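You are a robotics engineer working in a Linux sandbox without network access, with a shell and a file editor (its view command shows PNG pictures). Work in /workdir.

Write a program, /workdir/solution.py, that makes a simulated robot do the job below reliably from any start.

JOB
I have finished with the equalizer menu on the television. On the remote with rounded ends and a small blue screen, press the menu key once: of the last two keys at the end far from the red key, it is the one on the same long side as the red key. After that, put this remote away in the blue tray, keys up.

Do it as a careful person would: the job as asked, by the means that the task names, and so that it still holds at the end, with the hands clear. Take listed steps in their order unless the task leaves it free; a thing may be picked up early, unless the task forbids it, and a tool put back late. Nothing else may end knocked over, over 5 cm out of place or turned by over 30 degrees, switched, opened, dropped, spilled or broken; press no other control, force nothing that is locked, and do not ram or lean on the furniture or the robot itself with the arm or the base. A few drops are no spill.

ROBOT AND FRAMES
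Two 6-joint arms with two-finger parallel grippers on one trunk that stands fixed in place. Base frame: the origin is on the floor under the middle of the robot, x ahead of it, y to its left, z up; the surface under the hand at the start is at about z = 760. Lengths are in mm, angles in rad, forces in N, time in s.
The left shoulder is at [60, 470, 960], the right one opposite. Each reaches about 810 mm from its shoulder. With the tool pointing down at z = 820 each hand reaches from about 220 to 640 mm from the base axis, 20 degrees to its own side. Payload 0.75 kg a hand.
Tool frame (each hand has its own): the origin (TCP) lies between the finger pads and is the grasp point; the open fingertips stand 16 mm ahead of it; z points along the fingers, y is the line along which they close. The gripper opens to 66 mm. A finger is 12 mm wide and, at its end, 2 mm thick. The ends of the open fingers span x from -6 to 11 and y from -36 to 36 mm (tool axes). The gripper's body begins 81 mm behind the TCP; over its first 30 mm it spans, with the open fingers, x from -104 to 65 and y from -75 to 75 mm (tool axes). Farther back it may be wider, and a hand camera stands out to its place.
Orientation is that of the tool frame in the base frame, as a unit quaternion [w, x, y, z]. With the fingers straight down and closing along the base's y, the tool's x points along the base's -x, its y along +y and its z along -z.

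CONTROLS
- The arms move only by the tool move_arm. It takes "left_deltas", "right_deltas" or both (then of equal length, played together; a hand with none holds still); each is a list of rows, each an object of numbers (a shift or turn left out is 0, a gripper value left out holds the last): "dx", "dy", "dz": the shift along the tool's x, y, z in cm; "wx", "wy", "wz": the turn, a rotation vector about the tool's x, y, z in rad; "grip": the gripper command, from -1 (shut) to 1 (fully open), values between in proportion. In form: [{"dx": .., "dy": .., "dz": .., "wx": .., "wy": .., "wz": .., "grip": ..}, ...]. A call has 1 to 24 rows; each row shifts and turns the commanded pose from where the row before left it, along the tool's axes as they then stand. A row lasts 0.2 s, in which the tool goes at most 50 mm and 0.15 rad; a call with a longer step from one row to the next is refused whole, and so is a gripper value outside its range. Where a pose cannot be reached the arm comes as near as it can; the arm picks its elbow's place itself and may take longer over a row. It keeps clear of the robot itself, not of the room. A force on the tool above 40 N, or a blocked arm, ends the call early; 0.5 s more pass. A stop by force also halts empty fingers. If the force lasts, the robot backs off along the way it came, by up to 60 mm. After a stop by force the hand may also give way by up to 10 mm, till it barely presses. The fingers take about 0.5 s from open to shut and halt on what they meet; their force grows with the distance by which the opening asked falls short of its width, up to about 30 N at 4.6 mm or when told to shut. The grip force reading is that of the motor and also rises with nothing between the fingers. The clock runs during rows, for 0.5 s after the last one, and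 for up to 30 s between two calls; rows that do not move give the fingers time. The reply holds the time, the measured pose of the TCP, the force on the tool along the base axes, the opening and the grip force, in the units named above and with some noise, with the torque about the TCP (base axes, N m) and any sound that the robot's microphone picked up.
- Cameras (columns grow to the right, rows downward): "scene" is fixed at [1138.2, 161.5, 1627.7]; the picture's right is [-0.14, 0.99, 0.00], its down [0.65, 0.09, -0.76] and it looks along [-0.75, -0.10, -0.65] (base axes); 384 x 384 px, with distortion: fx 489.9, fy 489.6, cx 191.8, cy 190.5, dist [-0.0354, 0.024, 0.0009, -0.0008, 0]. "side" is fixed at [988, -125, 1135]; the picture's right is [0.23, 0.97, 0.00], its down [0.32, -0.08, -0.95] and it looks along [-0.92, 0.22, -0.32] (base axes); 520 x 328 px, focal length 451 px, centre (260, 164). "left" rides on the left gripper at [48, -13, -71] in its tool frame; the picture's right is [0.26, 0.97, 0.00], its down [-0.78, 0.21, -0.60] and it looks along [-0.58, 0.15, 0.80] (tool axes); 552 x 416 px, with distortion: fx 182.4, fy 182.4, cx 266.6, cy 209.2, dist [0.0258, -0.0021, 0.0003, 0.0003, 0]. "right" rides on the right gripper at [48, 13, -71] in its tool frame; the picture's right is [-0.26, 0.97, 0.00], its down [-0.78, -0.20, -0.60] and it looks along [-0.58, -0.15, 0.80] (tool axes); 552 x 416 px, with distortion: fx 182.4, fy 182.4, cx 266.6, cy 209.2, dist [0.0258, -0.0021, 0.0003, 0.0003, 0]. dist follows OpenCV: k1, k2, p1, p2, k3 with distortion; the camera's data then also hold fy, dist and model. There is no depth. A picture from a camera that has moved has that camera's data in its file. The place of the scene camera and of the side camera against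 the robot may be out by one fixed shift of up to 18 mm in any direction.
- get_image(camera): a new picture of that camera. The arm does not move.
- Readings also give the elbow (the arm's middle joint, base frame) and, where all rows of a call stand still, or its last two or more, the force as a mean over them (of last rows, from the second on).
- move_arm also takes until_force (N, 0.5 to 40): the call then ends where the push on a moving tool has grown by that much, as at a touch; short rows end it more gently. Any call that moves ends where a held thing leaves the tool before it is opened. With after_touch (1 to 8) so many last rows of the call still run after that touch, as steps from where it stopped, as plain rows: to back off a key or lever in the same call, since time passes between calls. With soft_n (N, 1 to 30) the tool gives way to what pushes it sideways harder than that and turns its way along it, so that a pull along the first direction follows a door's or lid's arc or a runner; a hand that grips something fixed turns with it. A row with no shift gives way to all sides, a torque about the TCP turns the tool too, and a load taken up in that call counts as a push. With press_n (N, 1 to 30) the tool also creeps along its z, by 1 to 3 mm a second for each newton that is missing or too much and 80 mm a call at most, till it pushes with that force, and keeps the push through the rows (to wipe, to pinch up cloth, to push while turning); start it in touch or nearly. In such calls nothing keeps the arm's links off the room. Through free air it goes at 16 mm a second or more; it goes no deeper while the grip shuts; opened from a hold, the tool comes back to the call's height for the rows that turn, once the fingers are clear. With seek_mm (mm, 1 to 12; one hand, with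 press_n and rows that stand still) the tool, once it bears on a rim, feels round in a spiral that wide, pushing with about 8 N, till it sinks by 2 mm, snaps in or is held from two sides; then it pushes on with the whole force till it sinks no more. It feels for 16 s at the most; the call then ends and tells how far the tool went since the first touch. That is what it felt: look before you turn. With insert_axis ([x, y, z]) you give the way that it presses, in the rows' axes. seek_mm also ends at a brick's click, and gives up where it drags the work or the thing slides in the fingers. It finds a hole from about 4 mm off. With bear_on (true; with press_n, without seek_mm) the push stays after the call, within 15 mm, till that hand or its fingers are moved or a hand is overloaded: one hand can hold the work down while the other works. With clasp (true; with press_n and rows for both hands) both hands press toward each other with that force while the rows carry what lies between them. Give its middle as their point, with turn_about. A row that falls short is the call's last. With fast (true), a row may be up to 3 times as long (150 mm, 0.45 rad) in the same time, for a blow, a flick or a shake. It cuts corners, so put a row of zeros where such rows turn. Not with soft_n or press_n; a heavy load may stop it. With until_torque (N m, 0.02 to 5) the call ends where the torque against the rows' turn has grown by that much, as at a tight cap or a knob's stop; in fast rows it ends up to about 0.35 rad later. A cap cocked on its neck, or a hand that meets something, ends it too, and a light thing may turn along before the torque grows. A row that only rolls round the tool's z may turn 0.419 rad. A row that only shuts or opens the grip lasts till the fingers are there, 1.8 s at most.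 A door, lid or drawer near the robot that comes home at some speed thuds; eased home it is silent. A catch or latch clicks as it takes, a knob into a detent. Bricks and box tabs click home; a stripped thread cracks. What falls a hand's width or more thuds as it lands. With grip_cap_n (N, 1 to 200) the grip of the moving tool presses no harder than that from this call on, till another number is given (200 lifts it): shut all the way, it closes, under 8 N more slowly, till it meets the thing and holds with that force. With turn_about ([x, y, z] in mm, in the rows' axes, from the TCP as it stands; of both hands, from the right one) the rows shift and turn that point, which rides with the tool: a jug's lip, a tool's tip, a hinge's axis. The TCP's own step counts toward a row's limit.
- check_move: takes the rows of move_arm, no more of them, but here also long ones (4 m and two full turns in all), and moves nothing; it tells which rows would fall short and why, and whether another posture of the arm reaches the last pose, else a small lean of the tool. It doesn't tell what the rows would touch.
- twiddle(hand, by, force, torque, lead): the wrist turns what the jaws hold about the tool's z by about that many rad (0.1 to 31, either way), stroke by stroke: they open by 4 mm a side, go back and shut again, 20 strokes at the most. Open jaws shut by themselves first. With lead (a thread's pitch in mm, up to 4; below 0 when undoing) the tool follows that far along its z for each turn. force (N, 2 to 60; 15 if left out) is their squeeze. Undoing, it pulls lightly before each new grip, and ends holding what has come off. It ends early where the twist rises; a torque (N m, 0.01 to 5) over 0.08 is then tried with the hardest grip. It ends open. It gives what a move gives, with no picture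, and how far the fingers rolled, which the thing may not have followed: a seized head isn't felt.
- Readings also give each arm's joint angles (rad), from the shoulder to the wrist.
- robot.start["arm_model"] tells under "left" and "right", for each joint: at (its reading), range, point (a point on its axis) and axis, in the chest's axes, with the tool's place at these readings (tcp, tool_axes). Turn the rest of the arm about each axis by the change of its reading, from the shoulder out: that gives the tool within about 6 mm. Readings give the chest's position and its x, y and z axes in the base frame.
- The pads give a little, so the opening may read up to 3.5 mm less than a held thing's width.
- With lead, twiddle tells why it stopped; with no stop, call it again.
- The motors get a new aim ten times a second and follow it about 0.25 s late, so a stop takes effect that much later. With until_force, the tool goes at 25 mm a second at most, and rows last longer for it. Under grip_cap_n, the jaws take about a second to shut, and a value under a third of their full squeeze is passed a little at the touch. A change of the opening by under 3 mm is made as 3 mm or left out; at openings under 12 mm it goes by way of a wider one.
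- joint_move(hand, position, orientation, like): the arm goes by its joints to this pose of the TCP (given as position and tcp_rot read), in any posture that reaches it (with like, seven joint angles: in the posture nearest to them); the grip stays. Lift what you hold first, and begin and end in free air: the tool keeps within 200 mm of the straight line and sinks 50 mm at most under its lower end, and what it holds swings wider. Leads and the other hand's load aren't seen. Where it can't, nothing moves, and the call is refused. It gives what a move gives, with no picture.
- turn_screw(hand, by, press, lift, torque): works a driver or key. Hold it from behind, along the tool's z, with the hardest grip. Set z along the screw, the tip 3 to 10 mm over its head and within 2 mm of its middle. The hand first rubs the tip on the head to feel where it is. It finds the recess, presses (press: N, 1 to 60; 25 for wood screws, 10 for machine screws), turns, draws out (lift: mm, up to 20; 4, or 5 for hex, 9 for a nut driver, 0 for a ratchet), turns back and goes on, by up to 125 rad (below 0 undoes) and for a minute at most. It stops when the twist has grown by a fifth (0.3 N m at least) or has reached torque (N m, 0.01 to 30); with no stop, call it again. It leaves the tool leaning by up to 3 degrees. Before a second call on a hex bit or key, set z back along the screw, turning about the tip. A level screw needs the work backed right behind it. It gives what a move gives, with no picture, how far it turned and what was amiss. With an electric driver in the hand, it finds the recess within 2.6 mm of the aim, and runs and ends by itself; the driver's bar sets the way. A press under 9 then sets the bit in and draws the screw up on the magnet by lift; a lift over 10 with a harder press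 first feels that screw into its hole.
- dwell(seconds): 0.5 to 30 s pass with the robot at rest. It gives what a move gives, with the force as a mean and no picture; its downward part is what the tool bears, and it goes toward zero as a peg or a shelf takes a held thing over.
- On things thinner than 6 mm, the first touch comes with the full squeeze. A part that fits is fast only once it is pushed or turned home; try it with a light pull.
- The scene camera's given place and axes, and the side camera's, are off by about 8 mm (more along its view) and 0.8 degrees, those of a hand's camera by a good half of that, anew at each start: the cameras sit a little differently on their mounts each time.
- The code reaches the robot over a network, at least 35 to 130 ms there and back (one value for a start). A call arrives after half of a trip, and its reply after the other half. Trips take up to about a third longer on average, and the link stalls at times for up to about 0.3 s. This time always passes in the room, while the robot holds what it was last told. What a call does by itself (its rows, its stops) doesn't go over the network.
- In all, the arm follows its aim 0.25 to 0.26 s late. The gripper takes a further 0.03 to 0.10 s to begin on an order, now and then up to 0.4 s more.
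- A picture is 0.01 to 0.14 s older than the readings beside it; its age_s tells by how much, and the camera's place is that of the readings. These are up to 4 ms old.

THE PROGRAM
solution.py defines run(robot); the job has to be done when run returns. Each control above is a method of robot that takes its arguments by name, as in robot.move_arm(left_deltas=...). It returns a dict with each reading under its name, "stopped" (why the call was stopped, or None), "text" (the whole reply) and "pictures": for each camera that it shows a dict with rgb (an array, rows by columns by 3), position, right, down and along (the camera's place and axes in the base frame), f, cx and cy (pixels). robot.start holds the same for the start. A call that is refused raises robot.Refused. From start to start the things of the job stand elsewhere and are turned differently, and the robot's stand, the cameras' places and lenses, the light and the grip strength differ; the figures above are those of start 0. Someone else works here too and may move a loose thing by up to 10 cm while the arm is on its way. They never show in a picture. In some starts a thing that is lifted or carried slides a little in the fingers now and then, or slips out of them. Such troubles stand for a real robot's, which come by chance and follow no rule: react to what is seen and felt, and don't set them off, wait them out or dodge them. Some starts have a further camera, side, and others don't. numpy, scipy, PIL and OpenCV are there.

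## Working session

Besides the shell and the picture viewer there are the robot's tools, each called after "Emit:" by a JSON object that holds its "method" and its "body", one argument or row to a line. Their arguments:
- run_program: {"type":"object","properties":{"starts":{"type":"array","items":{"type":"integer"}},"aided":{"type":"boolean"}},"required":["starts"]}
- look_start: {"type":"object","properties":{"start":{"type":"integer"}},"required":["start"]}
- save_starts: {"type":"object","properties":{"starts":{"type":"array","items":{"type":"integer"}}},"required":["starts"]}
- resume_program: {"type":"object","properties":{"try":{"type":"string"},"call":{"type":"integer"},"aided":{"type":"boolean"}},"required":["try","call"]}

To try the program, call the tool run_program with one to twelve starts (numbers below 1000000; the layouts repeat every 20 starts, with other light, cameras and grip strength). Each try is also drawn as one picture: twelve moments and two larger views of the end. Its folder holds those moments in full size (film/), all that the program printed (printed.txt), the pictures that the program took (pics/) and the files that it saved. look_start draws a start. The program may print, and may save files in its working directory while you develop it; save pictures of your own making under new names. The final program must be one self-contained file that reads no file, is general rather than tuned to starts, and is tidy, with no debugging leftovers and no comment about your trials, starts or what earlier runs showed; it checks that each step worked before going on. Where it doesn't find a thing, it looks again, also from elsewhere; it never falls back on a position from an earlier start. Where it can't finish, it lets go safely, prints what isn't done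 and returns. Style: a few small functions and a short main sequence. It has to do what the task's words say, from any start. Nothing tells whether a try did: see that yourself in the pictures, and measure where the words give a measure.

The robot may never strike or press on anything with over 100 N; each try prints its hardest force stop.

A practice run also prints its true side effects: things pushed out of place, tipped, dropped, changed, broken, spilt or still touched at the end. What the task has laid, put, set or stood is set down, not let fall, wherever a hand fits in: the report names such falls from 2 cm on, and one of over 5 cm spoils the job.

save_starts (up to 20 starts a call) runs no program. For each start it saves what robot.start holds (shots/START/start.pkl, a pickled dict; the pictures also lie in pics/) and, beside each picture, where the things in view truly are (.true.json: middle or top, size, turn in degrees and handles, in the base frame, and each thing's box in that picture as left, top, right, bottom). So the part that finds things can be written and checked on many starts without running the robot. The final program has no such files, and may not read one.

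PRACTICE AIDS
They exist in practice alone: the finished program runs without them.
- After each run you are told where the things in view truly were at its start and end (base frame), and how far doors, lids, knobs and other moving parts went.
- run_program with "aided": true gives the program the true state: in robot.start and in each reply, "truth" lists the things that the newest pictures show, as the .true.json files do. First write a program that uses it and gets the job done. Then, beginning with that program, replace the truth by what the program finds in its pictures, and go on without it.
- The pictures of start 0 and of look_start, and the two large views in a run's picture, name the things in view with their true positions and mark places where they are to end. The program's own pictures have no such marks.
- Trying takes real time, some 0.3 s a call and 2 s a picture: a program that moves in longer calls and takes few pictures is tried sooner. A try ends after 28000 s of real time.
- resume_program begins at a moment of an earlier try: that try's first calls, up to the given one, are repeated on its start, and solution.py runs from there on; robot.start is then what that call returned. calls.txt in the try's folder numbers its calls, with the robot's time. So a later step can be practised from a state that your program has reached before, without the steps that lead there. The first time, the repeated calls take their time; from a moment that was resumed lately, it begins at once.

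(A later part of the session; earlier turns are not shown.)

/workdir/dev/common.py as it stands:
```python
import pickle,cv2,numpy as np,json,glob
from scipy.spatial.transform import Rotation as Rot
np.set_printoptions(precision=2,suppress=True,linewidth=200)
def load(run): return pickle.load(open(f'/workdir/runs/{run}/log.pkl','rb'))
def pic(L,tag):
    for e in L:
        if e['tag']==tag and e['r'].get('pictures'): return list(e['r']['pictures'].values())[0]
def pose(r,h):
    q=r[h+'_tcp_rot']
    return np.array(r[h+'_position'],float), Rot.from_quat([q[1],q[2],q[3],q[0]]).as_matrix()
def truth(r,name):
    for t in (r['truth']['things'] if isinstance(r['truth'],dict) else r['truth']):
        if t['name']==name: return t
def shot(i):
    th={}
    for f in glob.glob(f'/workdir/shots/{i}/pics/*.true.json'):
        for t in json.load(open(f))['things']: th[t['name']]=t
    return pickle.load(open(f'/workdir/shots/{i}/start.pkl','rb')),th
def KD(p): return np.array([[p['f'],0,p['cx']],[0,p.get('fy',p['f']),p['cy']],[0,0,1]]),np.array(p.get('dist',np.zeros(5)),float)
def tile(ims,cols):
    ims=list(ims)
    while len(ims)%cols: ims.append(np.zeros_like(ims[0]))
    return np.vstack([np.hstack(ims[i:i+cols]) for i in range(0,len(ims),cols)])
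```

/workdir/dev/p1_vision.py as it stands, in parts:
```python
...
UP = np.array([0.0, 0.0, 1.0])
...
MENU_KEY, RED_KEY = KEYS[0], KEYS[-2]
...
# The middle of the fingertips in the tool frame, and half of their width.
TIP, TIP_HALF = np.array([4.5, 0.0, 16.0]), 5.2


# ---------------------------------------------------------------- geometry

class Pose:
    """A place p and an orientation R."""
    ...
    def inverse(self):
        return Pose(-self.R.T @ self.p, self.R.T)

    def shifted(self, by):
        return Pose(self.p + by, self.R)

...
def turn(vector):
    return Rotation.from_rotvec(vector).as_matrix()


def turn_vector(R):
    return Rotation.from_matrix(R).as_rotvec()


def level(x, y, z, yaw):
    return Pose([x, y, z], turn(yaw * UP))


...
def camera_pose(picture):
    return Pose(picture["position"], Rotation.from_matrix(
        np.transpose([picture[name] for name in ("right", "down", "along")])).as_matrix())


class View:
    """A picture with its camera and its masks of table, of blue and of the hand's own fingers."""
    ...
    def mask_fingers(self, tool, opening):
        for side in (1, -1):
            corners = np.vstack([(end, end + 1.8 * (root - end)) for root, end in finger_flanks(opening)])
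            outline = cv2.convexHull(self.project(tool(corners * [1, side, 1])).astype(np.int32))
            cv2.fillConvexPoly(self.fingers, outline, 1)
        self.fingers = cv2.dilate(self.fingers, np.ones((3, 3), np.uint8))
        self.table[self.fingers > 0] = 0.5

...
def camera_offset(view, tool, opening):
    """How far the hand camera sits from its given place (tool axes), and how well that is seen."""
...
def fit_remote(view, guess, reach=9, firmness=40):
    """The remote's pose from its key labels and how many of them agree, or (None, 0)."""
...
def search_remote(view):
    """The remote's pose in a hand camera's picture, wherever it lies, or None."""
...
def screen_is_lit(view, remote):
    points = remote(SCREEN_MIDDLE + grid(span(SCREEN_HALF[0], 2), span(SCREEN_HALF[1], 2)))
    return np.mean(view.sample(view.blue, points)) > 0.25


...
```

View /workdir/dev/z.png

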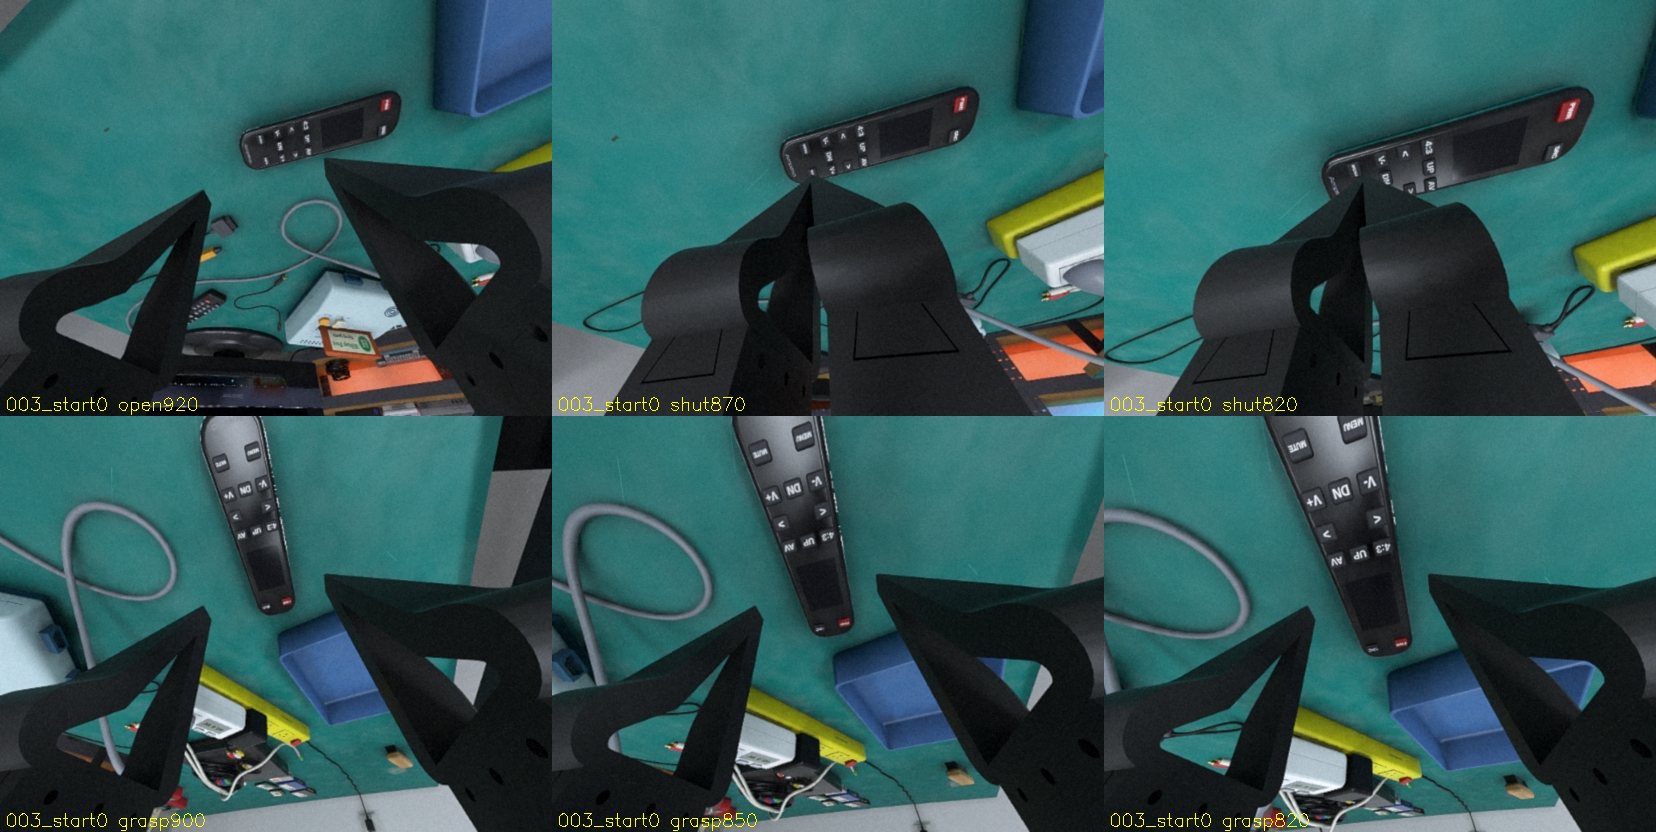

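```bash
cd /workdir/dev; cat > p2_motion.py <<'E'


# ---------------------------------------------------------------- arms

class Trouble(Exception):
    """A step of the job did not work."""


def hand_pose(point, heading, lean=0.0):
    """Fingers down at the point, the camera's side toward the heading and leaning that way."""
    return Pose(point, turn(heading * UP) @ turn([0, lean, 0]) @ np.diag([1.0, -1.0, -1.0]))


def bearing(vector):
    return np.arctan2(vector[1], vector[0])


def wrapped(angle):
    return (angle + np.pi) % (2 * np.pi) - np.pi


class Arm:
    """One arm with its camera. The skew turns the tool as it is read into the tool as it is."""

    def __init__(self, robot, side):
        self.robot, self.side, self.shoulder = robot, side, SHOULDERS[side]
        self.skew = np.eye(3)
        self.note(robot.start)
        self.aim = self.reading
        picture = robot.start["pictures"][side]
        self.mount = self.reading.inverse() @ camera_pose(picture)
        self.offset, self.offset_quality = camera_offset(View(picture), self.reading, self.opening)

    @property
    def tool(self):
        return Pose(self.reading.p, self.skew @ self.reading.R)

    def note(self, reply):
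        w, *xyz = reply[self.side + "_tcp_rot"]
        self.reading = Pose(reply[self.side + "_position"], Rotation.from_quat([*xyz, w]).as_matrix())
        self.opening = reply[self.side + "_opening"]
        self.force = np.array(reply[self.side + "_contact_force"])

    def look(self, picture=None):
        picture = picture or self.robot.get_image(camera=self.side)["pictures"][self.side]
        self.reading = camera_pose(picture) @ self.mount.inverse()
        view = View(picture, self.tool @ self.mount.shifted(self.offset))
        view.mask_fingers(self.tool, self.opening)
        return view

    def stretch(self, pose):
        return np.linalg.norm(pose(WRIST) - self.shoulder)

    def homeward(self, point):
        return bearing(self.shoulder - point)

    def roll(self, pose):
        return wrapped(bearing(pose.R[:, 0]) - self.homeward(pose(WRIST)))

    def rows(self, goal, step):
        """Rows that move the aim by as much as the tool is off the goal, the way the wrist can roll."""
        tool, aim = self.tool, self.aim
        swing = self.roll(goal) - self.roll(tool) + wrapped(self.homeward(goal(WRIST)) - self.homeward(tool(WRIST)))
        rest = turn_vector(turn(-swing * UP) @ goal.R @ tool.R.T)
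        shift = goal.p - tool.p
        count = int(max(np.linalg.norm(shift) / step, (abs(swing) + np.linalg.norm(rest)) / 0.13)) + 1
        rows = []
        for share in np.arange(1, count + 1) / count:
            change = self.skew.T @ turn(share * swing * UP) @ turn(share * rest) @ self.skew
            pose = Pose(aim.p + share * shift, change @ aim.R)
            local = self.aim.inverse() @ pose
            rows.append(dict(zip(("dx", "dy", "dz", "wx", "wy", "wz"), map(float, [*local.p / 10, *turn_vector(local.R)]))))
            self.aim = pose
        return rows

    def send(self, rows, **options):
        """Plays the rows and tells why they were stopped, or None."""
        for first in range(0, len(rows), 24):
            reply = self.robot.move_arm(**{self.side + "_deltas": rows[first:first + 24]}, **options)
            self.note(reply)
            if reply["stopped"]:
                self.aim = self.reading
                return reply["stopped"]
        return None

    def move(self, goal, step=35, **options):
        return self.send(self.rows(goal, step), **options)

    def settle(self, goal, within, step=35):
        """Moves on until the soft joints have brought the tool this near to the goal."""
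        for _ in range(6):
            if self.move(goal, step) or np.linalg.norm(self.tool.p - goal.p) < within:
                break

    def grip(self, value):
        self.send([{"grip": float(value)}])

    def set_level(self, remote):
        """Takes the lean of a remote that lies flat for the tool's own, and returns the remote set level."""
        correction = turn(np.cross(remote.R[:, 2], UP))
        self.skew = correction @ self.skew
        return Pose(self.reading.p + correction @ (remote.p - self.reading.p), correction @ remote.R)
E
python3 - <<'E'
s=open('p1_vision.py').read()
s=s.replace('''TIP, TIP_HALF = np.array([4.5, 0.0, 16.0]), 5.2
''','''TIP, TIP_HALF = np.array([4.5, 0.0, 16.0]), 5.2
WRIST = np.array([0.0, 0.0, -200.0])
SHOULDERS = {"left": np.array([60.0, 470.0, 960.0]), "right": np.array([60.0, -470.0, 960.0])}
''')
open('p1_vision.py','w').write(s)
E
cat > devlog.py <<'E'


# ---- development only
import pickle as _pickle, sys as _sys, traceback as _tb
_LOG = []
def log(tag, **data):
    _LOG.append(dict(tag=tag, data=data, r={}))
class _Proxy:
    def __init__(self, robot):
        self._robot = robot; self.start = robot.start; self.Refused = robot.Refused
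        _LOG.append(dict(tag='start', r=robot.start))
    def __getattr__(self, name):
        fn = getattr(self._robot, name)
        def call(**kw):
            f = _sys._getframe(1); stack = []; arm = None
            while f and f.f_code.co_name != '_dev_run':
                stack.append(f.f_code.co_name)
                if arm is None and isinstance(f.f_locals.get('self'), Arm): arm = f.f_locals['self']
                f = f.f_back
            aim = (arm.aim.p.copy(), arm.aim.R.copy()) if arm else None
            r = fn(**kw)
            _LOG.append(dict(tag=str(len(_LOG)), call=name, kw=kw, stack=stack[::-1], r=r, hand=arm and arm.side, cmd=aim,
                             skew=arm and arm.skew.copy(), offset=arm and arm.offset.copy(), opening=arm and arm.opening))
            return r
        return call
_real_run = run
def _dev_run(robot):
    try: _real_run(_Proxy(robot))
    finally: _pickle.dump(_LOG, open('log.pkl', 'wb'))
run = _dev_run
E
cat > exp3.py <<'E'

np.set_printoptions(precision=1, suppress=True, linewidth=200)
def tr(r,name):
    for t in (r['truth']['things'] if isinstance(r['truth'],dict) else r['truth']):
        if t['name']==name: return t
def run(robot):
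    arms={s:Arm(robot,s) for s in SHOULDERS}
    rem=tr(robot.start,'universal remote');T=level(*rem['centre'][:2],780,np.radians(rem['yaw']))
    arm=min(arms.values(),key=lambda a:np.linalg.norm(a.shoulder-T(MENU_KEY)))
    other=[a for a in arms.values() if a is not arm][0]
    y=np.sign(other.shoulder[1])
    other.move(Pose([330,y*max(330,y*other.tool.p[1]),1000],other.tool.R))
    robot.get_image(camera='right')
    hs=[T.yaw+np.radians(a) for a in (45,0,90)]
    h=next(h for h in hs if abs(arm.roll(hand_pose(T(MENU_KEY),h)))<2.7)
    def above(rem,z):
        P=hand_pose(rem(MENU_KEY)+z*UP,h-T.yaw+rem.yaw);return P.shifted(-P.R@TIP)
    arm.settle(above(T,110),8)
    v=arm.look();rem=search_remote(v)
    print('phi',np.degrees(h-T.yaw).round(),'found',rem.p-T.p,np.degrees(turn_vector(rem.R@T.R.T)),arm.offset,arm.offset_quality)
    o,q=camera_offset(v,arm.tool,arm.opening);print('recal',o,q)
    if q>0.9: arm.offset=arm.offset+o
    arm.grip(-1)
    for z in (70,45,25,12,12):
        arm.settle(above(rem,z),1.0)
        v=arm.look();rem,n=fit_remote(v,rem)
        rem=arm.set_level(rem)
        print(z,n,'tip-key',arm.tool(TIP)-rem(MENU_KEY),'err',rem(MENU_KEY)-T(MENU_KEY),'skew',np.degrees(turn_vector(arm.skew)),'trim',arm.aim.p-arm.reading.p)
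    for i in range(14):
        r=robot.move_arm(**{arm.side+'_deltas':arm.rows(arm.tool.shifted(-2*UP),30)});arm.note(r)
        k=tr(r,'universal remote menu key')
        print(i,arm.tool(TIP)-rem(MENU_KEY),arm.force,k and k['now'],r['text'].split('grip_force')[-1][-60:] if 'ound' in r['text'] else '')
    v=arm.look();print('lit',screen_is_lit(v,rem))
    arm.move(arm.tool.shifted(70*UP))
    v=arm.look();print('lit',screen_is_lit(v,rem))
    robot.dwell(seconds=2);v=arm.look();print('lit',screen_is_lit(v,rem))
    robot.dwell(seconds=3);v=arm.look();print('lit',screen_is_lit(v,rem))
    arm.grip(1);arm.move(hand_pose([320,-160,1060],np.pi));robot.get_image(camera='right')
E
cat p1_vision.py p2_motion.py exp3.py devlog.py > ../solution.py
```

```text
(no output)
```

Emit:
{"method": "run_program", "body": {
  "starts": [0,4],
  "aided": true
}}

```text
start 0: the program ran to its end; ended at 59 s after 63 calls; force stops 0; side effects: none; picture: runs/006_start0/film.png
truly, at the start (base frame, mm): universal remote menu key middle [391.0, -126.0, 779.0], slid to -0.0 (shut 0.0, open 1.0); universal remote middle [418.0, -67.0, 769.0], turned -13.0 degrees; blue parts tray top [380.0, 180.0, 764.0], turned 0.0 degrees; parts tray middle [380.0, 180.0, 785.0], turned 0.0 degrees; universal remote power key middle [422.0, 6.0, 779.0], slid to -0.0 (shut 0.0, open 1.0); universal remote source key middle [447.0, 0.0, 779.0], slid to -0.0 (shut 0.0, open 1.0); universal remote aspect key middle [401.0, -75.0, 779.0], slid to -0.0 (shut 0.0, open 1.0); universal remote up key middle [415.0, -79.0, 779.0], slid to -0.0 (shut 0.0, open 1.0); universal remote quieter key middle [393.0, -106.0, 779.0], slid to -0.0 (shut 0.0, open 1.0); universal remote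 left key middle [397.0, -91.0, 779.0], slid to -0.0 (shut 0.0, open 1.0); universal remote mute key middle [416.0, -132.0, 779.0], slid to -0.0 (shut 0.0, open 1.0); universal remote down key middle [408.0, -110.0, 779.0], slid to -0.0 (shut 0.0, open 1.0); universal remote av key middle [430.0, -82.0, 779.0], slid to -0.0 (shut 0.0, open 1.0); universal remote louder key middle [422.0, -113.0, 779.0], slid to -0.0 (shut 0.0, open 1.0); universal remote right key middle [426.0, -98.0, 779.0], slid to -0.0 (shut 0.0, open 1.0); television plug middle [629.0, 76.0, 857.0], turned -78.0 degrees
truly, at the end (base frame, mm): universal remote menu key middle [391.0, -126.0, 779.0], slid to -0.0 (shut 0.0, open 1.0); universal remote middle [418.0, -67.0, 769.0], turned -13.0 degrees; blue parts tray top [380.0, 180.0, 764.0], turned 0.0 degrees; parts tray middle [380.0, 180.0, 785.0], turned 0.0 degrees; universal remote quieter key middle [393.0, -106.0, 779.0], slid to -0.0 (shut 0.0, open 1.0); universal remote down key middle [408.0, -110.0, 779.0], slid to -0.0 (shut 0.0, open 1.0); universal remote mute key middle [416.0, -132.0, 779.0], slid to -0.0 (shut 0.0, open 1.0); universal remote left key middle [397.0, -91.0, 779.0], slid to -0.0 (shut 0.0, open 1.0); universal remote louder key middle [422.0, -113.0, 779.0], slid to -0.0 (shut 0.0, open 1.0); universal remote aspect key middle [401.0, -75.0, 779.0], slid to -0.0 (shut 0.0, open 1.0); universal remote right key middle [426.0, -98.0, 779.0], slid to -0.0 (shut 0.0, open 1.0); universal remote up key middle [415.0, -79.0, 779.0], slid to -0.0 (shut 0.0, open 1.0); universal remote av key middle [430.0, -82.0, 779.0], slid to -0.0 (shut 0.0, open 1.0); power board switch middle [565.0, 373.0, 796.0], turned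 to 12.0 degrees (shut -12.0, open 12.0); universal remote power key middle [422.0, 6.0, 779.0], slid to -0.0 (shut 0.0, open 1.0); universal remote source key middle [447.0, 0.0, 779.0], slid to -0.0 (shut 0.0, open 1.0)
truly, parts that move: universal remote menu key slides from 0 (shut) to 1 (open) mm: -0 at the start, -0 to -0 on the way, -0 at the end; universal remote power key slides from 0 (shut) to 1 (open) mm: -0 at the start, -0 to -0 on the way, -0 at the end; universal remote source key slides from 0 (shut) to 1 (open) mm: -0 at the start, -0 to -0 on the way, -0 at the end; universal remote aspect key slides from 0 (shut) to 1 (open) mm: -0 at the start, -0 to -0 on the way, -0 at the end; universal remote up key slides from 0 (shut) to 1 (open) mm: -0 at the start, -0 to -0 on the way, -0 at the end; universal remote quieter key slides from 0 (shut) to 1 (open) mm: -0 at the start, -0 to -0 on the way, -0 at the end; universal remote left key slides from 0 (shut) to 1 (open) mm: -0 at the start, -0 to -0 on the way, -0 at the end; universal remote mute key slides from 0 (shut) to 1 (open) mm: -0 at the start, -0 to -0 on the way, -0 at the end
phi 0.0 found [ 0.5 -6.2 -1.8] [-1.5  0.6 -0.2] [ 0.8  0.4 -0.5] 0.75
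recal [-0.7 -0.  -0.8] 0.875
70 12 tip-key [-4.4 -0.2 67.2] err [ 1.  -2.5  1.1] skew [ 1.7 -0.6  0. ] trim [ 3.2 -1.2  2.2]
45 12 tip-key [-2.3  2.6 44. ] err [ 0.8 -2.3  1.1] skew [ 1.7 -0.6 -0. ] trim [ 2.1 -3.4  1.3]
25 12 tip-key [-1.4  3.9 23.8] err [ 0.4 -2.5  1.3] skew [ 1.7 -0.6 -0. ] trim [ 3.7 -2.2  1.1]
12 10 tip-key [-1.8  2.9 11. ] err [ 0.3 -2.3  0.9] skew [ 1.6 -0.6 -0. ] trim [ 1.5 -3.   1.4]
12 10 tip-key [-2.1  0.9 12. ] err [ 0.2 -2.2  0.7] skew [ 1.5 -0.6 -0. ] trim [ 7.1  3.9 15.8]
0 [ 0.6 -0.6 12.3] [ 1.5 -1.2 -4.8] -0.0 
1 [ 1.3  0.3 12.7] [-2.2 -1.5 -4.6] -0.0 
2 [ 2.1  1.  12.9] [-1.  -1.8 -3.7] -0.0 
3 [ 2.5  1.5 13.2] [-4.5 -5.7 -1.3] -0.0 
4 [ 3.2  2.4 13.4] [-0.2 -0.9 -1.2] -0.0 
5 [ 3.6  3.2 13.5] [ 0.3 -0.7 -0.2] -0.0 
6 [ 3.9  3.9 13.8] [-2.9 -3.8  1.2] -0.0 
7 [ 5.   5.  13.7] [-3.2 -3.6  2.2] -0.0 
8 [ 5.5  5.8 13.7] [-3.4 -4.5  3.6] -0.0 
9 [ 6.3  6.7 13.5] [-0.7 -0.8  4.5] -0.0 
10 [ 6.3  6.4 11.5] [-3.9 -3.7  4.6] -0.0 
11 [6.5 6.9 9.3] [-2.4 -2.8  5.1] -0.0 
12 [6.7 7.2 8.1] [1.  1.  4.1] -0.0 
13 [7.3 7.8 6.9] [3.5 3.7 4.4] -0.0 
lit False
lit False
lit False
lit False

start 4: the program ran to its end; ended at 58 s after 60 calls; force stops 0; side effects: none; picture: runs/006_start4/film.png
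truly, at the start (base frame, mm): universal remote menu key middle [333.0, -198.0, 779.0], slid to -0.0 (shut 0.0, open 1.0); universal remote middle [349.0, -135.0, 769.0], turned -3.0 degrees; blue parts tray top [380.0, 180.0, 764.0], turned 0.0 degrees; universal remote power key middle [339.0, -63.0, 779.0], slid to -0.0 (shut 0.0, open 1.0); universal remote source key middle [365.0, -64.0, 779.0], slid to -0.0 (shut 0.0, open 1.0); parts tray middle [380.0, 180.0, 785.0], turned 0.0 degrees; universal remote aspect key middle [333.0, -146.0, 779.0], slid to -0.0 (shut 0.0, open 1.0); universal remote up key middle [348.0, -147.0, 779.0], slid to -0.0 (shut 0.0, open 1.0); universal remote av key middle [363.0, -148.0, 779.0], slid to -0.0 (shut 0.0, open 1.0); universal remote mute key middle [359.0, -200.0, 779.0], slid to -0.0 (shut 0.0, open 1.0); universal remote down key middle [347.0, -179.0, 779.0], slid to -0.0 (shut 0.0, open 1.0); universal remote louder key middle [362.0, -180.0, 779.0], slid to -0.0 (shut 0.0, open 1.0); universal remote quieter key middle [332.0, -178.0, 779.0], slid to -0.0 (shut 0.0, open 1.0); universal remote left key middle [333.0, -162.0, 779.0], slid to -0.0 (shut 0.0, open 1.0); universal remote right key middle [363.0, -164.0, 779.0], slid to -0.0 (shut 0.0, open 1.0); television plug middle [629.0, 76.0, 857.0], turned -78.0 degrees
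truly, at the end (base frame, mm): universal remote menu key middle [331.0, -200.0, 779.0], slid to -0.0 (shut 0.0, open 1.0); universal remote middle [347.0, -137.0, 769.0], turned -3.0 degrees; blue parts tray top [380.0, 180.0, 764.0], turned 0.0 degrees; parts tray middle [380.0, 180.0, 785.0], turned 0.0 degrees; universal remote left key middle [331.0, -164.0, 779.0], slid to -0.0 (shut 0.0, open 1.0); universal remote aspect key middle [332.0, -148.0, 779.0], slid to -0.0 (shut 0.0, open 1.0); universal remote quieter key middle [330.0, -180.0, 779.0], slid to -0.0 (shut 0.0, open 1.0); universal remote up key middle [347.0, -149.0, 779.0], slid to -0.0 (shut 0.0, open 1.0); universal remote down key middle [345.0, -181.0, 779.0], slid to -0.0 (shut 0.0, open 1.0); universal remote right key middle [361.0, -166.0, 779.0], slid to -0.0 (shut 0.0, open 1.0); universal remote av key middle [362.0, -150.0, 779.0], slid to -0.0 (shut 0.0, open 1.0); universal remote louder key middle [360.0, -182.0, 779.0], slid to -0.0 (shut 0.0, open 1.0); universal remote mute key middle [357.0, -202.0, 779.0], slid to -0.0 (shut 0.0, open 1.0); universal remote power key middle [339.0, -65.0, 779.0], slid to -0.0 (shut 0.0, open 1.0); universal remote source key middle [365.0, -66.0, 779.0], slid to -0.0 (shut 0.0, open 1.0); power board switch middle [565.0, 373.0, 796.0], turned to 12.0 degrees (shut -12.0, open 12.0)
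truly, parts that move: universal remote menu key slides from 0 (shut) to 1 (open) mm: -0 at the start, -0 to 1.2 on the way, -0 at the end; universal remote power key slides from 0 (shut) to 1 (open) mm: -0 at the start, -0 to -0 on the way, -0 at the end; universal remote source key slides from 0 (shut) to 1 (open) mm: -0 at the start, -0 to -0 on the way, -0 at the end; universal remote aspect key slides from 0 (shut) to 1 (open) mm: -0 at the start, -0 to -0 on the way, -0 at the end; universal remote up key slides from 0 (shut) to 1 (open) mm: -0 at the start, -0 to -0 on the way, -0 at the end; universal remote av key slides from 0 (shut) to 1 (open) mm: -0 at the start, -0 to -0 on the way, -0 at the end; universal remote mute key slides from 0 (shut) to 1 (open) mm: -0 at the start, -0 to -0 on the way, -0 at the end; universal remote down key slides from 0 (shut) to 1 (open) mm: -0 at the start, -0 to -0 on the way, -0 at the end
phi 0.0 found [2.9 2.8 3.5] [ 0.8 -0.1 -0.5] [ 0.1  2.  10.4] 1.0
recal [-0. -0. -0.] 0.9375
70 12 tip-key [-0.  -0.5 68.1] err [1.6 0.5 2.7] skew [-0.9  0.1  0. ] trim [1.1 2.6 3.2]
45 12 tip-key [ 1.4 -1.5 44.4] err [1.6 0.3 3. ] skew [-0.8 -0.  -0. ] trim [0.  3.9 0.3]
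25 11 tip-key [ 1.  -1.7 24.7] err [ 1.4 -0.   2.6] skew [-1.   0.1 -0. ] trim [-4.2 -1.4 -7.4]
12 9 tip-key [ 0.9 -2.2 10.8] err [0.7 0.2 2.6] skew [-1.1  0.2  0. ] trim [-1.8  1.5 -2.9]
12 9 tip-key [-0.5 -2.7 10.3] err [0.7 0.2 2.3] skew [-1.2  0.4  0. ] trim [0.6 1.3 6.4]
0 [-0.8 -1.3 10. ] [10.1 10.6 -2.7] -0.0 
1 [ 0.3 -1.5  9.9] [ 7.1  7.4 -0.8] -0.0 
2 [ 0.8 -1.1  9.6] [ 6.6  7.5 -1.7] -0.0 
3 [ 1.4 -0.4  9.4] [4.5 5.9 1.3] -0.0 
4 [ 2.2 -0.   9.4] [4.2 3.7 2.7] -0.0 
5 [2.1 0.2 8.6] [4.3 4.5 4.4] -0.0 
6 [2.6 0.6 8.4] [0.6 1.1 6.1] -0.0 
7 [3.1 0.7 7.6] [0.9 1.8 7.1] -0.0 
8 [2.9 0.9 5. ] [1.4 1.3 5.7] -0.0 
9 [3.2 1.  3.2] [1.8 2.1 5.9] -0.0 
10 [3.1 1.  1.2] [2.6 2.2 7.1] -0.0 
11 [ 3.3  0.9 -0.6] [1.6 2.3 6.3] 0.8 
12 [ 3.4  1.  -1.2] [ 0.6  0.8 12.2] 1.2 
13 [ 3.4  1.4 -1.5] [-1.  -1.2 15.8] 1.2 
lit True
lit True
lit True
lit True
```

```bash
cd /workdir; cat > dev/calls.py <<'E'
from common import *
import sys
L=load(sys.argv[1]);a=int(sys.argv[2]) if len(sys.argv)>2 else 0;b=int(sys.argv[3]) if len(sys.argv)>3 else 9999
np.set_printoptions(precision=1,suppress=True,linewidth=250)
for e in L[max(a,1):b]:
    r=e['r']
    if 'data' in e: print('   #',e['tag'],e['data']);continue
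    st='>'.join(e['stack'][1:-1][-3:])
    if e['call']=='get_image': print(e['tag'],'img',e['kw']['camera'],st);continue
    h=e['hand'] or ('left' if 'left_deltas' in e['kw'] else 'right')
    if h+'_position' not in r: print(e['tag'],e['call'],r.get('text'));continue
    p,R=pose(r,h);kw={k:v for k,v in e['kw'].items() if 'deltas' not in k}
    print(e['tag'],h[0],st,'t',r['t'],p,'lag',p-e['cmd'][0] if e['cmd'] else '','F',np.array(r[h+'_contact_force']),'op',r[h+'_opening'],r[h+'_grip_force'],kw or '',r['stopped'] or '',*[l for l in r['text'].split('\n') if 'ound' in l or 'hear' in l])
E
cd dev; python3 calls.py 006_start4 | grep img | tr '\n' ';'; python3 -c "
from common import *
L=load('006_start4')
for e in L[50:56]: print(e['tag'],repr(e['r']['text'][:900]))
ims=[list(e['r']['pictures'].values())[0]['rgb'][:,:,::-1] for e in L[1:] if e['r'].get('pictures')]
cv2.imwrite('z.png',tile([ims[0],ims[-6],ims[-5],ims[-4],ims[-2],ims[-1]],3))
"
```

```text
2 img right ;4 img right ;12 img right ;18 img right ;22 img right ;29 img right ;36 img right ;51 img right ;53 img right ;55 img right ;57 img right ;60 img right ;50 "t: 43.7\nleft_position: [329.9, 329.9, 1000.6]\nleft_tcp_rot: [-0.006, -0.001, 1.0, 0.002]\nleft_contact_force: [2.8, -2.1, -0.7]\nleft_wrist_torque: [-0.03, 0.03, 0.03]\nleft_opening: 66.0\nleft_grip_force: 0.0\nleft_joint angles: [0.476, -0.15, 0.0, 1.941, 0.003, 1.365, 0.476]\nleft_elbow: [72.1, 464.0, 1265.9]\nright_position: [332.1, -196.5, 796.7]\nright_tcp_rot: [-0.02, 0.999, -0.037, 0.01]\nright_contact_force: [-1.0, -1.2, 15.8]\nright_wrist_torque: [-0.43, 0.4, -0.01]\nright_opening: 0.0\nright_grip_force: 25.5\nright_joint angles: [0.782, 0.396, 0.0, 1.986, 0.017, 0.717, -2.299]\nright_elbow: [181.1, -350.0, 1214.1]\nright joints allow a turn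 about the tool's z of: [5.236, -0.698]\nchest position: [-0.2, -0.0, 959.9]\nchest axes: [[1.0, 0.0, 0.0002], [0.0, 1.0, 0.0], [-0.0002, 0.0, 1.0]]"
51 'taken'
52 "t: 45.0\nleft_position: [329.9, 329.9, 1000.7]\nleft_tcp_rot: [-0.006, -0.001, 1.0, 0.002]\nleft_contact_force: [2.7, -2.2, -1.4]\nleft_wrist_torque: [0.04, 0.0, 0.04]\nleft_opening: 66.0\nleft_grip_force: 0.1\nleft_joint angles: [0.476, -0.15, 0.0, 1.941, 0.003, 1.365, 0.476]\nleft_elbow: [72.1, 464.0, 1265.9]\nright_position: [326.4, -203.0, 846.9]\nright_tcp_rot: [-0.005, 0.999, -0.038, -0.004]\nright_contact_force: [-2.7, -1.0, -9.2]\nright_wrist_torque: [0.32, -0.23, -0.08]\nright_opening: 0.0\nright_grip_force: 25.7\nright_joint angles: [0.78, 0.281, 0.0, 1.955, 0.016, 0.904, -2.299]\nright_elbow: [160.0, -371.0, 1232.1]\nright joints allow a turn about the tool's z of: [5.236, -0.698]\nchest position: [-0.0, -0.0, 959.9]\nchest axes: [[1.0, 0.0, 0.0], [0.0, 1.0, 0.0], [0.0, 0.0, 1.0]]"
53 'taken'
54 't: 47.7\nleft_position: [329.9, 329.9, 1000.8]\nleft_tcp_rot: [-0.005, -0.001, 1.0, 0.002]\nleft_contact_force: [3.2, -2.0, -1.2]\nleft_mean force: [2.73, -1.6, -0.88]\nleft_wrist_torque: [-0.03, 0.05, 0.03]\nleft_opening: 66.0\nleft_grip_force: 0.0\nleft_joint angles: [0.476, -0.152, 0.0, 1.941, 0.003, 1.365, 0.476]\nleft_elbow: [72.1, 464.0, 1265.9]\nright_position: [326.9, -202.8, 848.5]\nright_tcp_rot: [-0.006, 0.999, -0.038, -0.003]\nright_contact_force: [-0.1, 1.2, -9.1]\nright_mean force: [-1.35, -0.31, -9.38]\nright_wrist_torque: [0.31, -0.24, -0.12]\nright_opening: 0.0\nright_grip_force: 25.9\nright_joint angles: [0.778, 0.279, 0.0, 1.953, 0.016, 0.906, -2.299]\nright_elbow: [159.2, -372.1, 1232.0]\nchest position: [-0.0, -0.0, 959.9]\nchest axes: [[1.0, 0.0, 0.0], [0.0, 1.0, 0.0], [0.0, 0.0, 1.0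]]'
55 'taken'
```

View /workdir/dev/z.png

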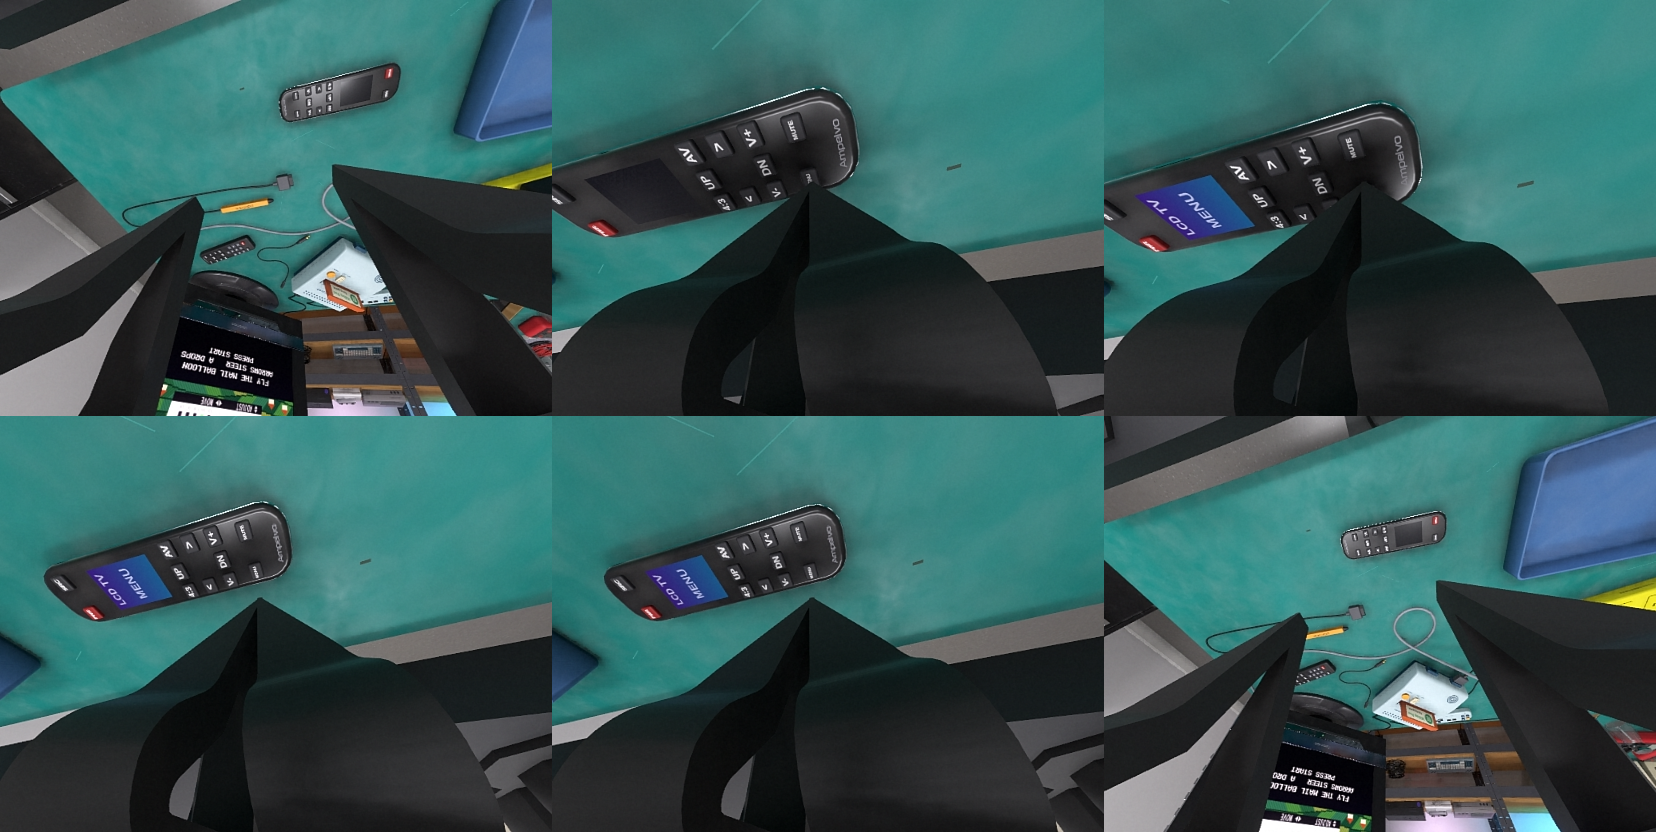

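```bash
cd /workdir/dev; python3 - <<'E'
s=open('p2_motion.py').read()
a=s.index('    def rows(self');b=s.index('    def send(self')
s=s[:a]+'''    def rows(self, goal, step):
        """Rows that take the aim to the goal, turning the way that the wrist can roll."""
        start, end = self.aim, Pose(goal.p, self.skew.T @ goal.R)
        swing = self.roll(end) - self.roll(start) + wrapped(self.homeward(end) - self.homeward(start))
        rest = turn_vector(turn(-swing * UP) @ end.R @ start.R.T)
        count = int(max(np.linalg.norm(end.p - start.p) / step, (abs(swing) + np.linalg.norm(rest)) / 0.13)) + 1
        rows = []
        for share in np.arange(1, count + 1) / count:
            pose = Pose(start.p + share * (end.p - start.p), turn(share * swing * UP) @ turn(share * rest) @ start.R)
            local, self.aim = self.aim.inverse() @ pose, pose
            rows.append(dict(zip(ROW_KEYS, np.r_[local.p / 10, turn_vector(local.R)].tolist())))
        return rows

    def shift_rows(self, by, step):
        return self.rows(Pose(self.aim.p + by, self.skew @ self.aim.R), step)

'''+s[b:]
a=s.index('    def settle(self');b=s.index('    def grip(self')
s=s[:a]+'''    def shift(self, by, step=35, **options):
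        return self.send(self.shift_rows(by, step), **options)

'''+s[b:]
s=s.replace('''    def homeward(self, point):
        return bearing(self.shoulder - point)
''','''    def homeward(self, pose):
        return bearing(self.shoulder - pose(WRIST))
''').replace("self.homeward(pose(WRIST)))","self.homeward(pose))")
open('p2_motion.py','w').write(s)
s=open('p1_vision.py').read()
s=s.replace('''WRIST = np''','''ROW_KEYS = ("dx", "dy", "dz", "wx", "wy", "wz")
WRIST = np''')
open('p1_vision.py','w').write(s)
E
cat > exp3.py <<'E'

np.set_printoptions(precision=1, suppress=True, linewidth=200)
def tr(r,name):
    for t in (r['truth']['things'] if isinstance(r['truth'],dict) else r['truth']):
        if t['name']==name: return t
def tv(robot,arm):
    arm.move(hand_pose([380,-260,1040],np.pi,0.6));arm.grip(1);robot.get_image(camera='right')
def run(robot):
    arms={s:Arm(robot,s) for s in SHOULDERS}
    rem=tr(robot.start,'universal remote');T=level(*rem['centre'][:2],780,np.radians(rem['yaw']))
    arm=arms['right'];other=arms['left']
    y=np.sign(other.shoulder[1])
    other.move(Pose([330,y*max(330,y*other.tool.p[1]),1000],other.tool.R))
    tv(robot,arm)
    hs=[T.yaw+np.radians(a) for a in (45,0,90)]
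    h=next(h for h in hs if abs(arm.roll(hand_pose(T(MENU_KEY),h)))<2.7)
    def above(rem,z):
        P=hand_pose(rem(MENU_KEY)+z*UP,h-T.yaw+rem.yaw);return P.shifted(-P.R@TIP)
    for rep in range(2):
        arm.move(above(T,110))
        v=arm.look();rem=arm.set_level(search_remote(v))
        arm.grip(-1)
        for z in (65,45,30,19,10):
            if z>60: arm.move(above(rem,z))
            else: arm.shift(above(rem,z).p-arm.tool.p)
            v=arm.look();rem,n=fit_remote(v,rem)
            rem=arm.set_level(rem)
            print(z,n,'tip-key',arm.tool(TIP)-rem(MENU_KEY),'trim',arm.aim.p-arm.reading.p,arm.force,screen_is_lit(v,rem))
        rows=arm.shift_rows(above(rem,-14).p-arm.tool.p,4)
        print('aim end',arm.aim.p)
        if rep==0:
            back=arm.shift_rows(48*UP,49)
            r=robot.move_arm(right_deltas=rows+back,until_force=4,after_touch=1)
        else:
            r=robot.move_arm(right_deltas=rows,until_force=4)
        arm.note(r);print(arm.tool(TIP)-rem(MENU_KEY),arm.force,r['stopped'],r['text'][:r['text'].index('t: ')],r['text'][r['text'].index('chest axes')+70:])
        arm.aim=arm.reading
        if rep==1:
            r=robot.move_arm(right_deltas=[{'dz':0.0}]*3);arm.note(r);print('zero',arm.tool(TIP)-rem(MENU_KEY),arm.force)
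            arm.shift(48*UP,49)
        print('lit',screen_is_lit(arm.look(),rem))
        arm.shift(70*UP);arm.shift(-60*UP);print('trim',arm.aim.p-arm.reading.p,np.degrees(turn_vector(arm.aim.R@arm.reading.R.T)))
        arm.shift(60*UP)
        tv(robot,arm)
E
cat p1_vision.py p2_motion.py exp3.py devlog.py > ../solution.py
```

```text
(no output)
```

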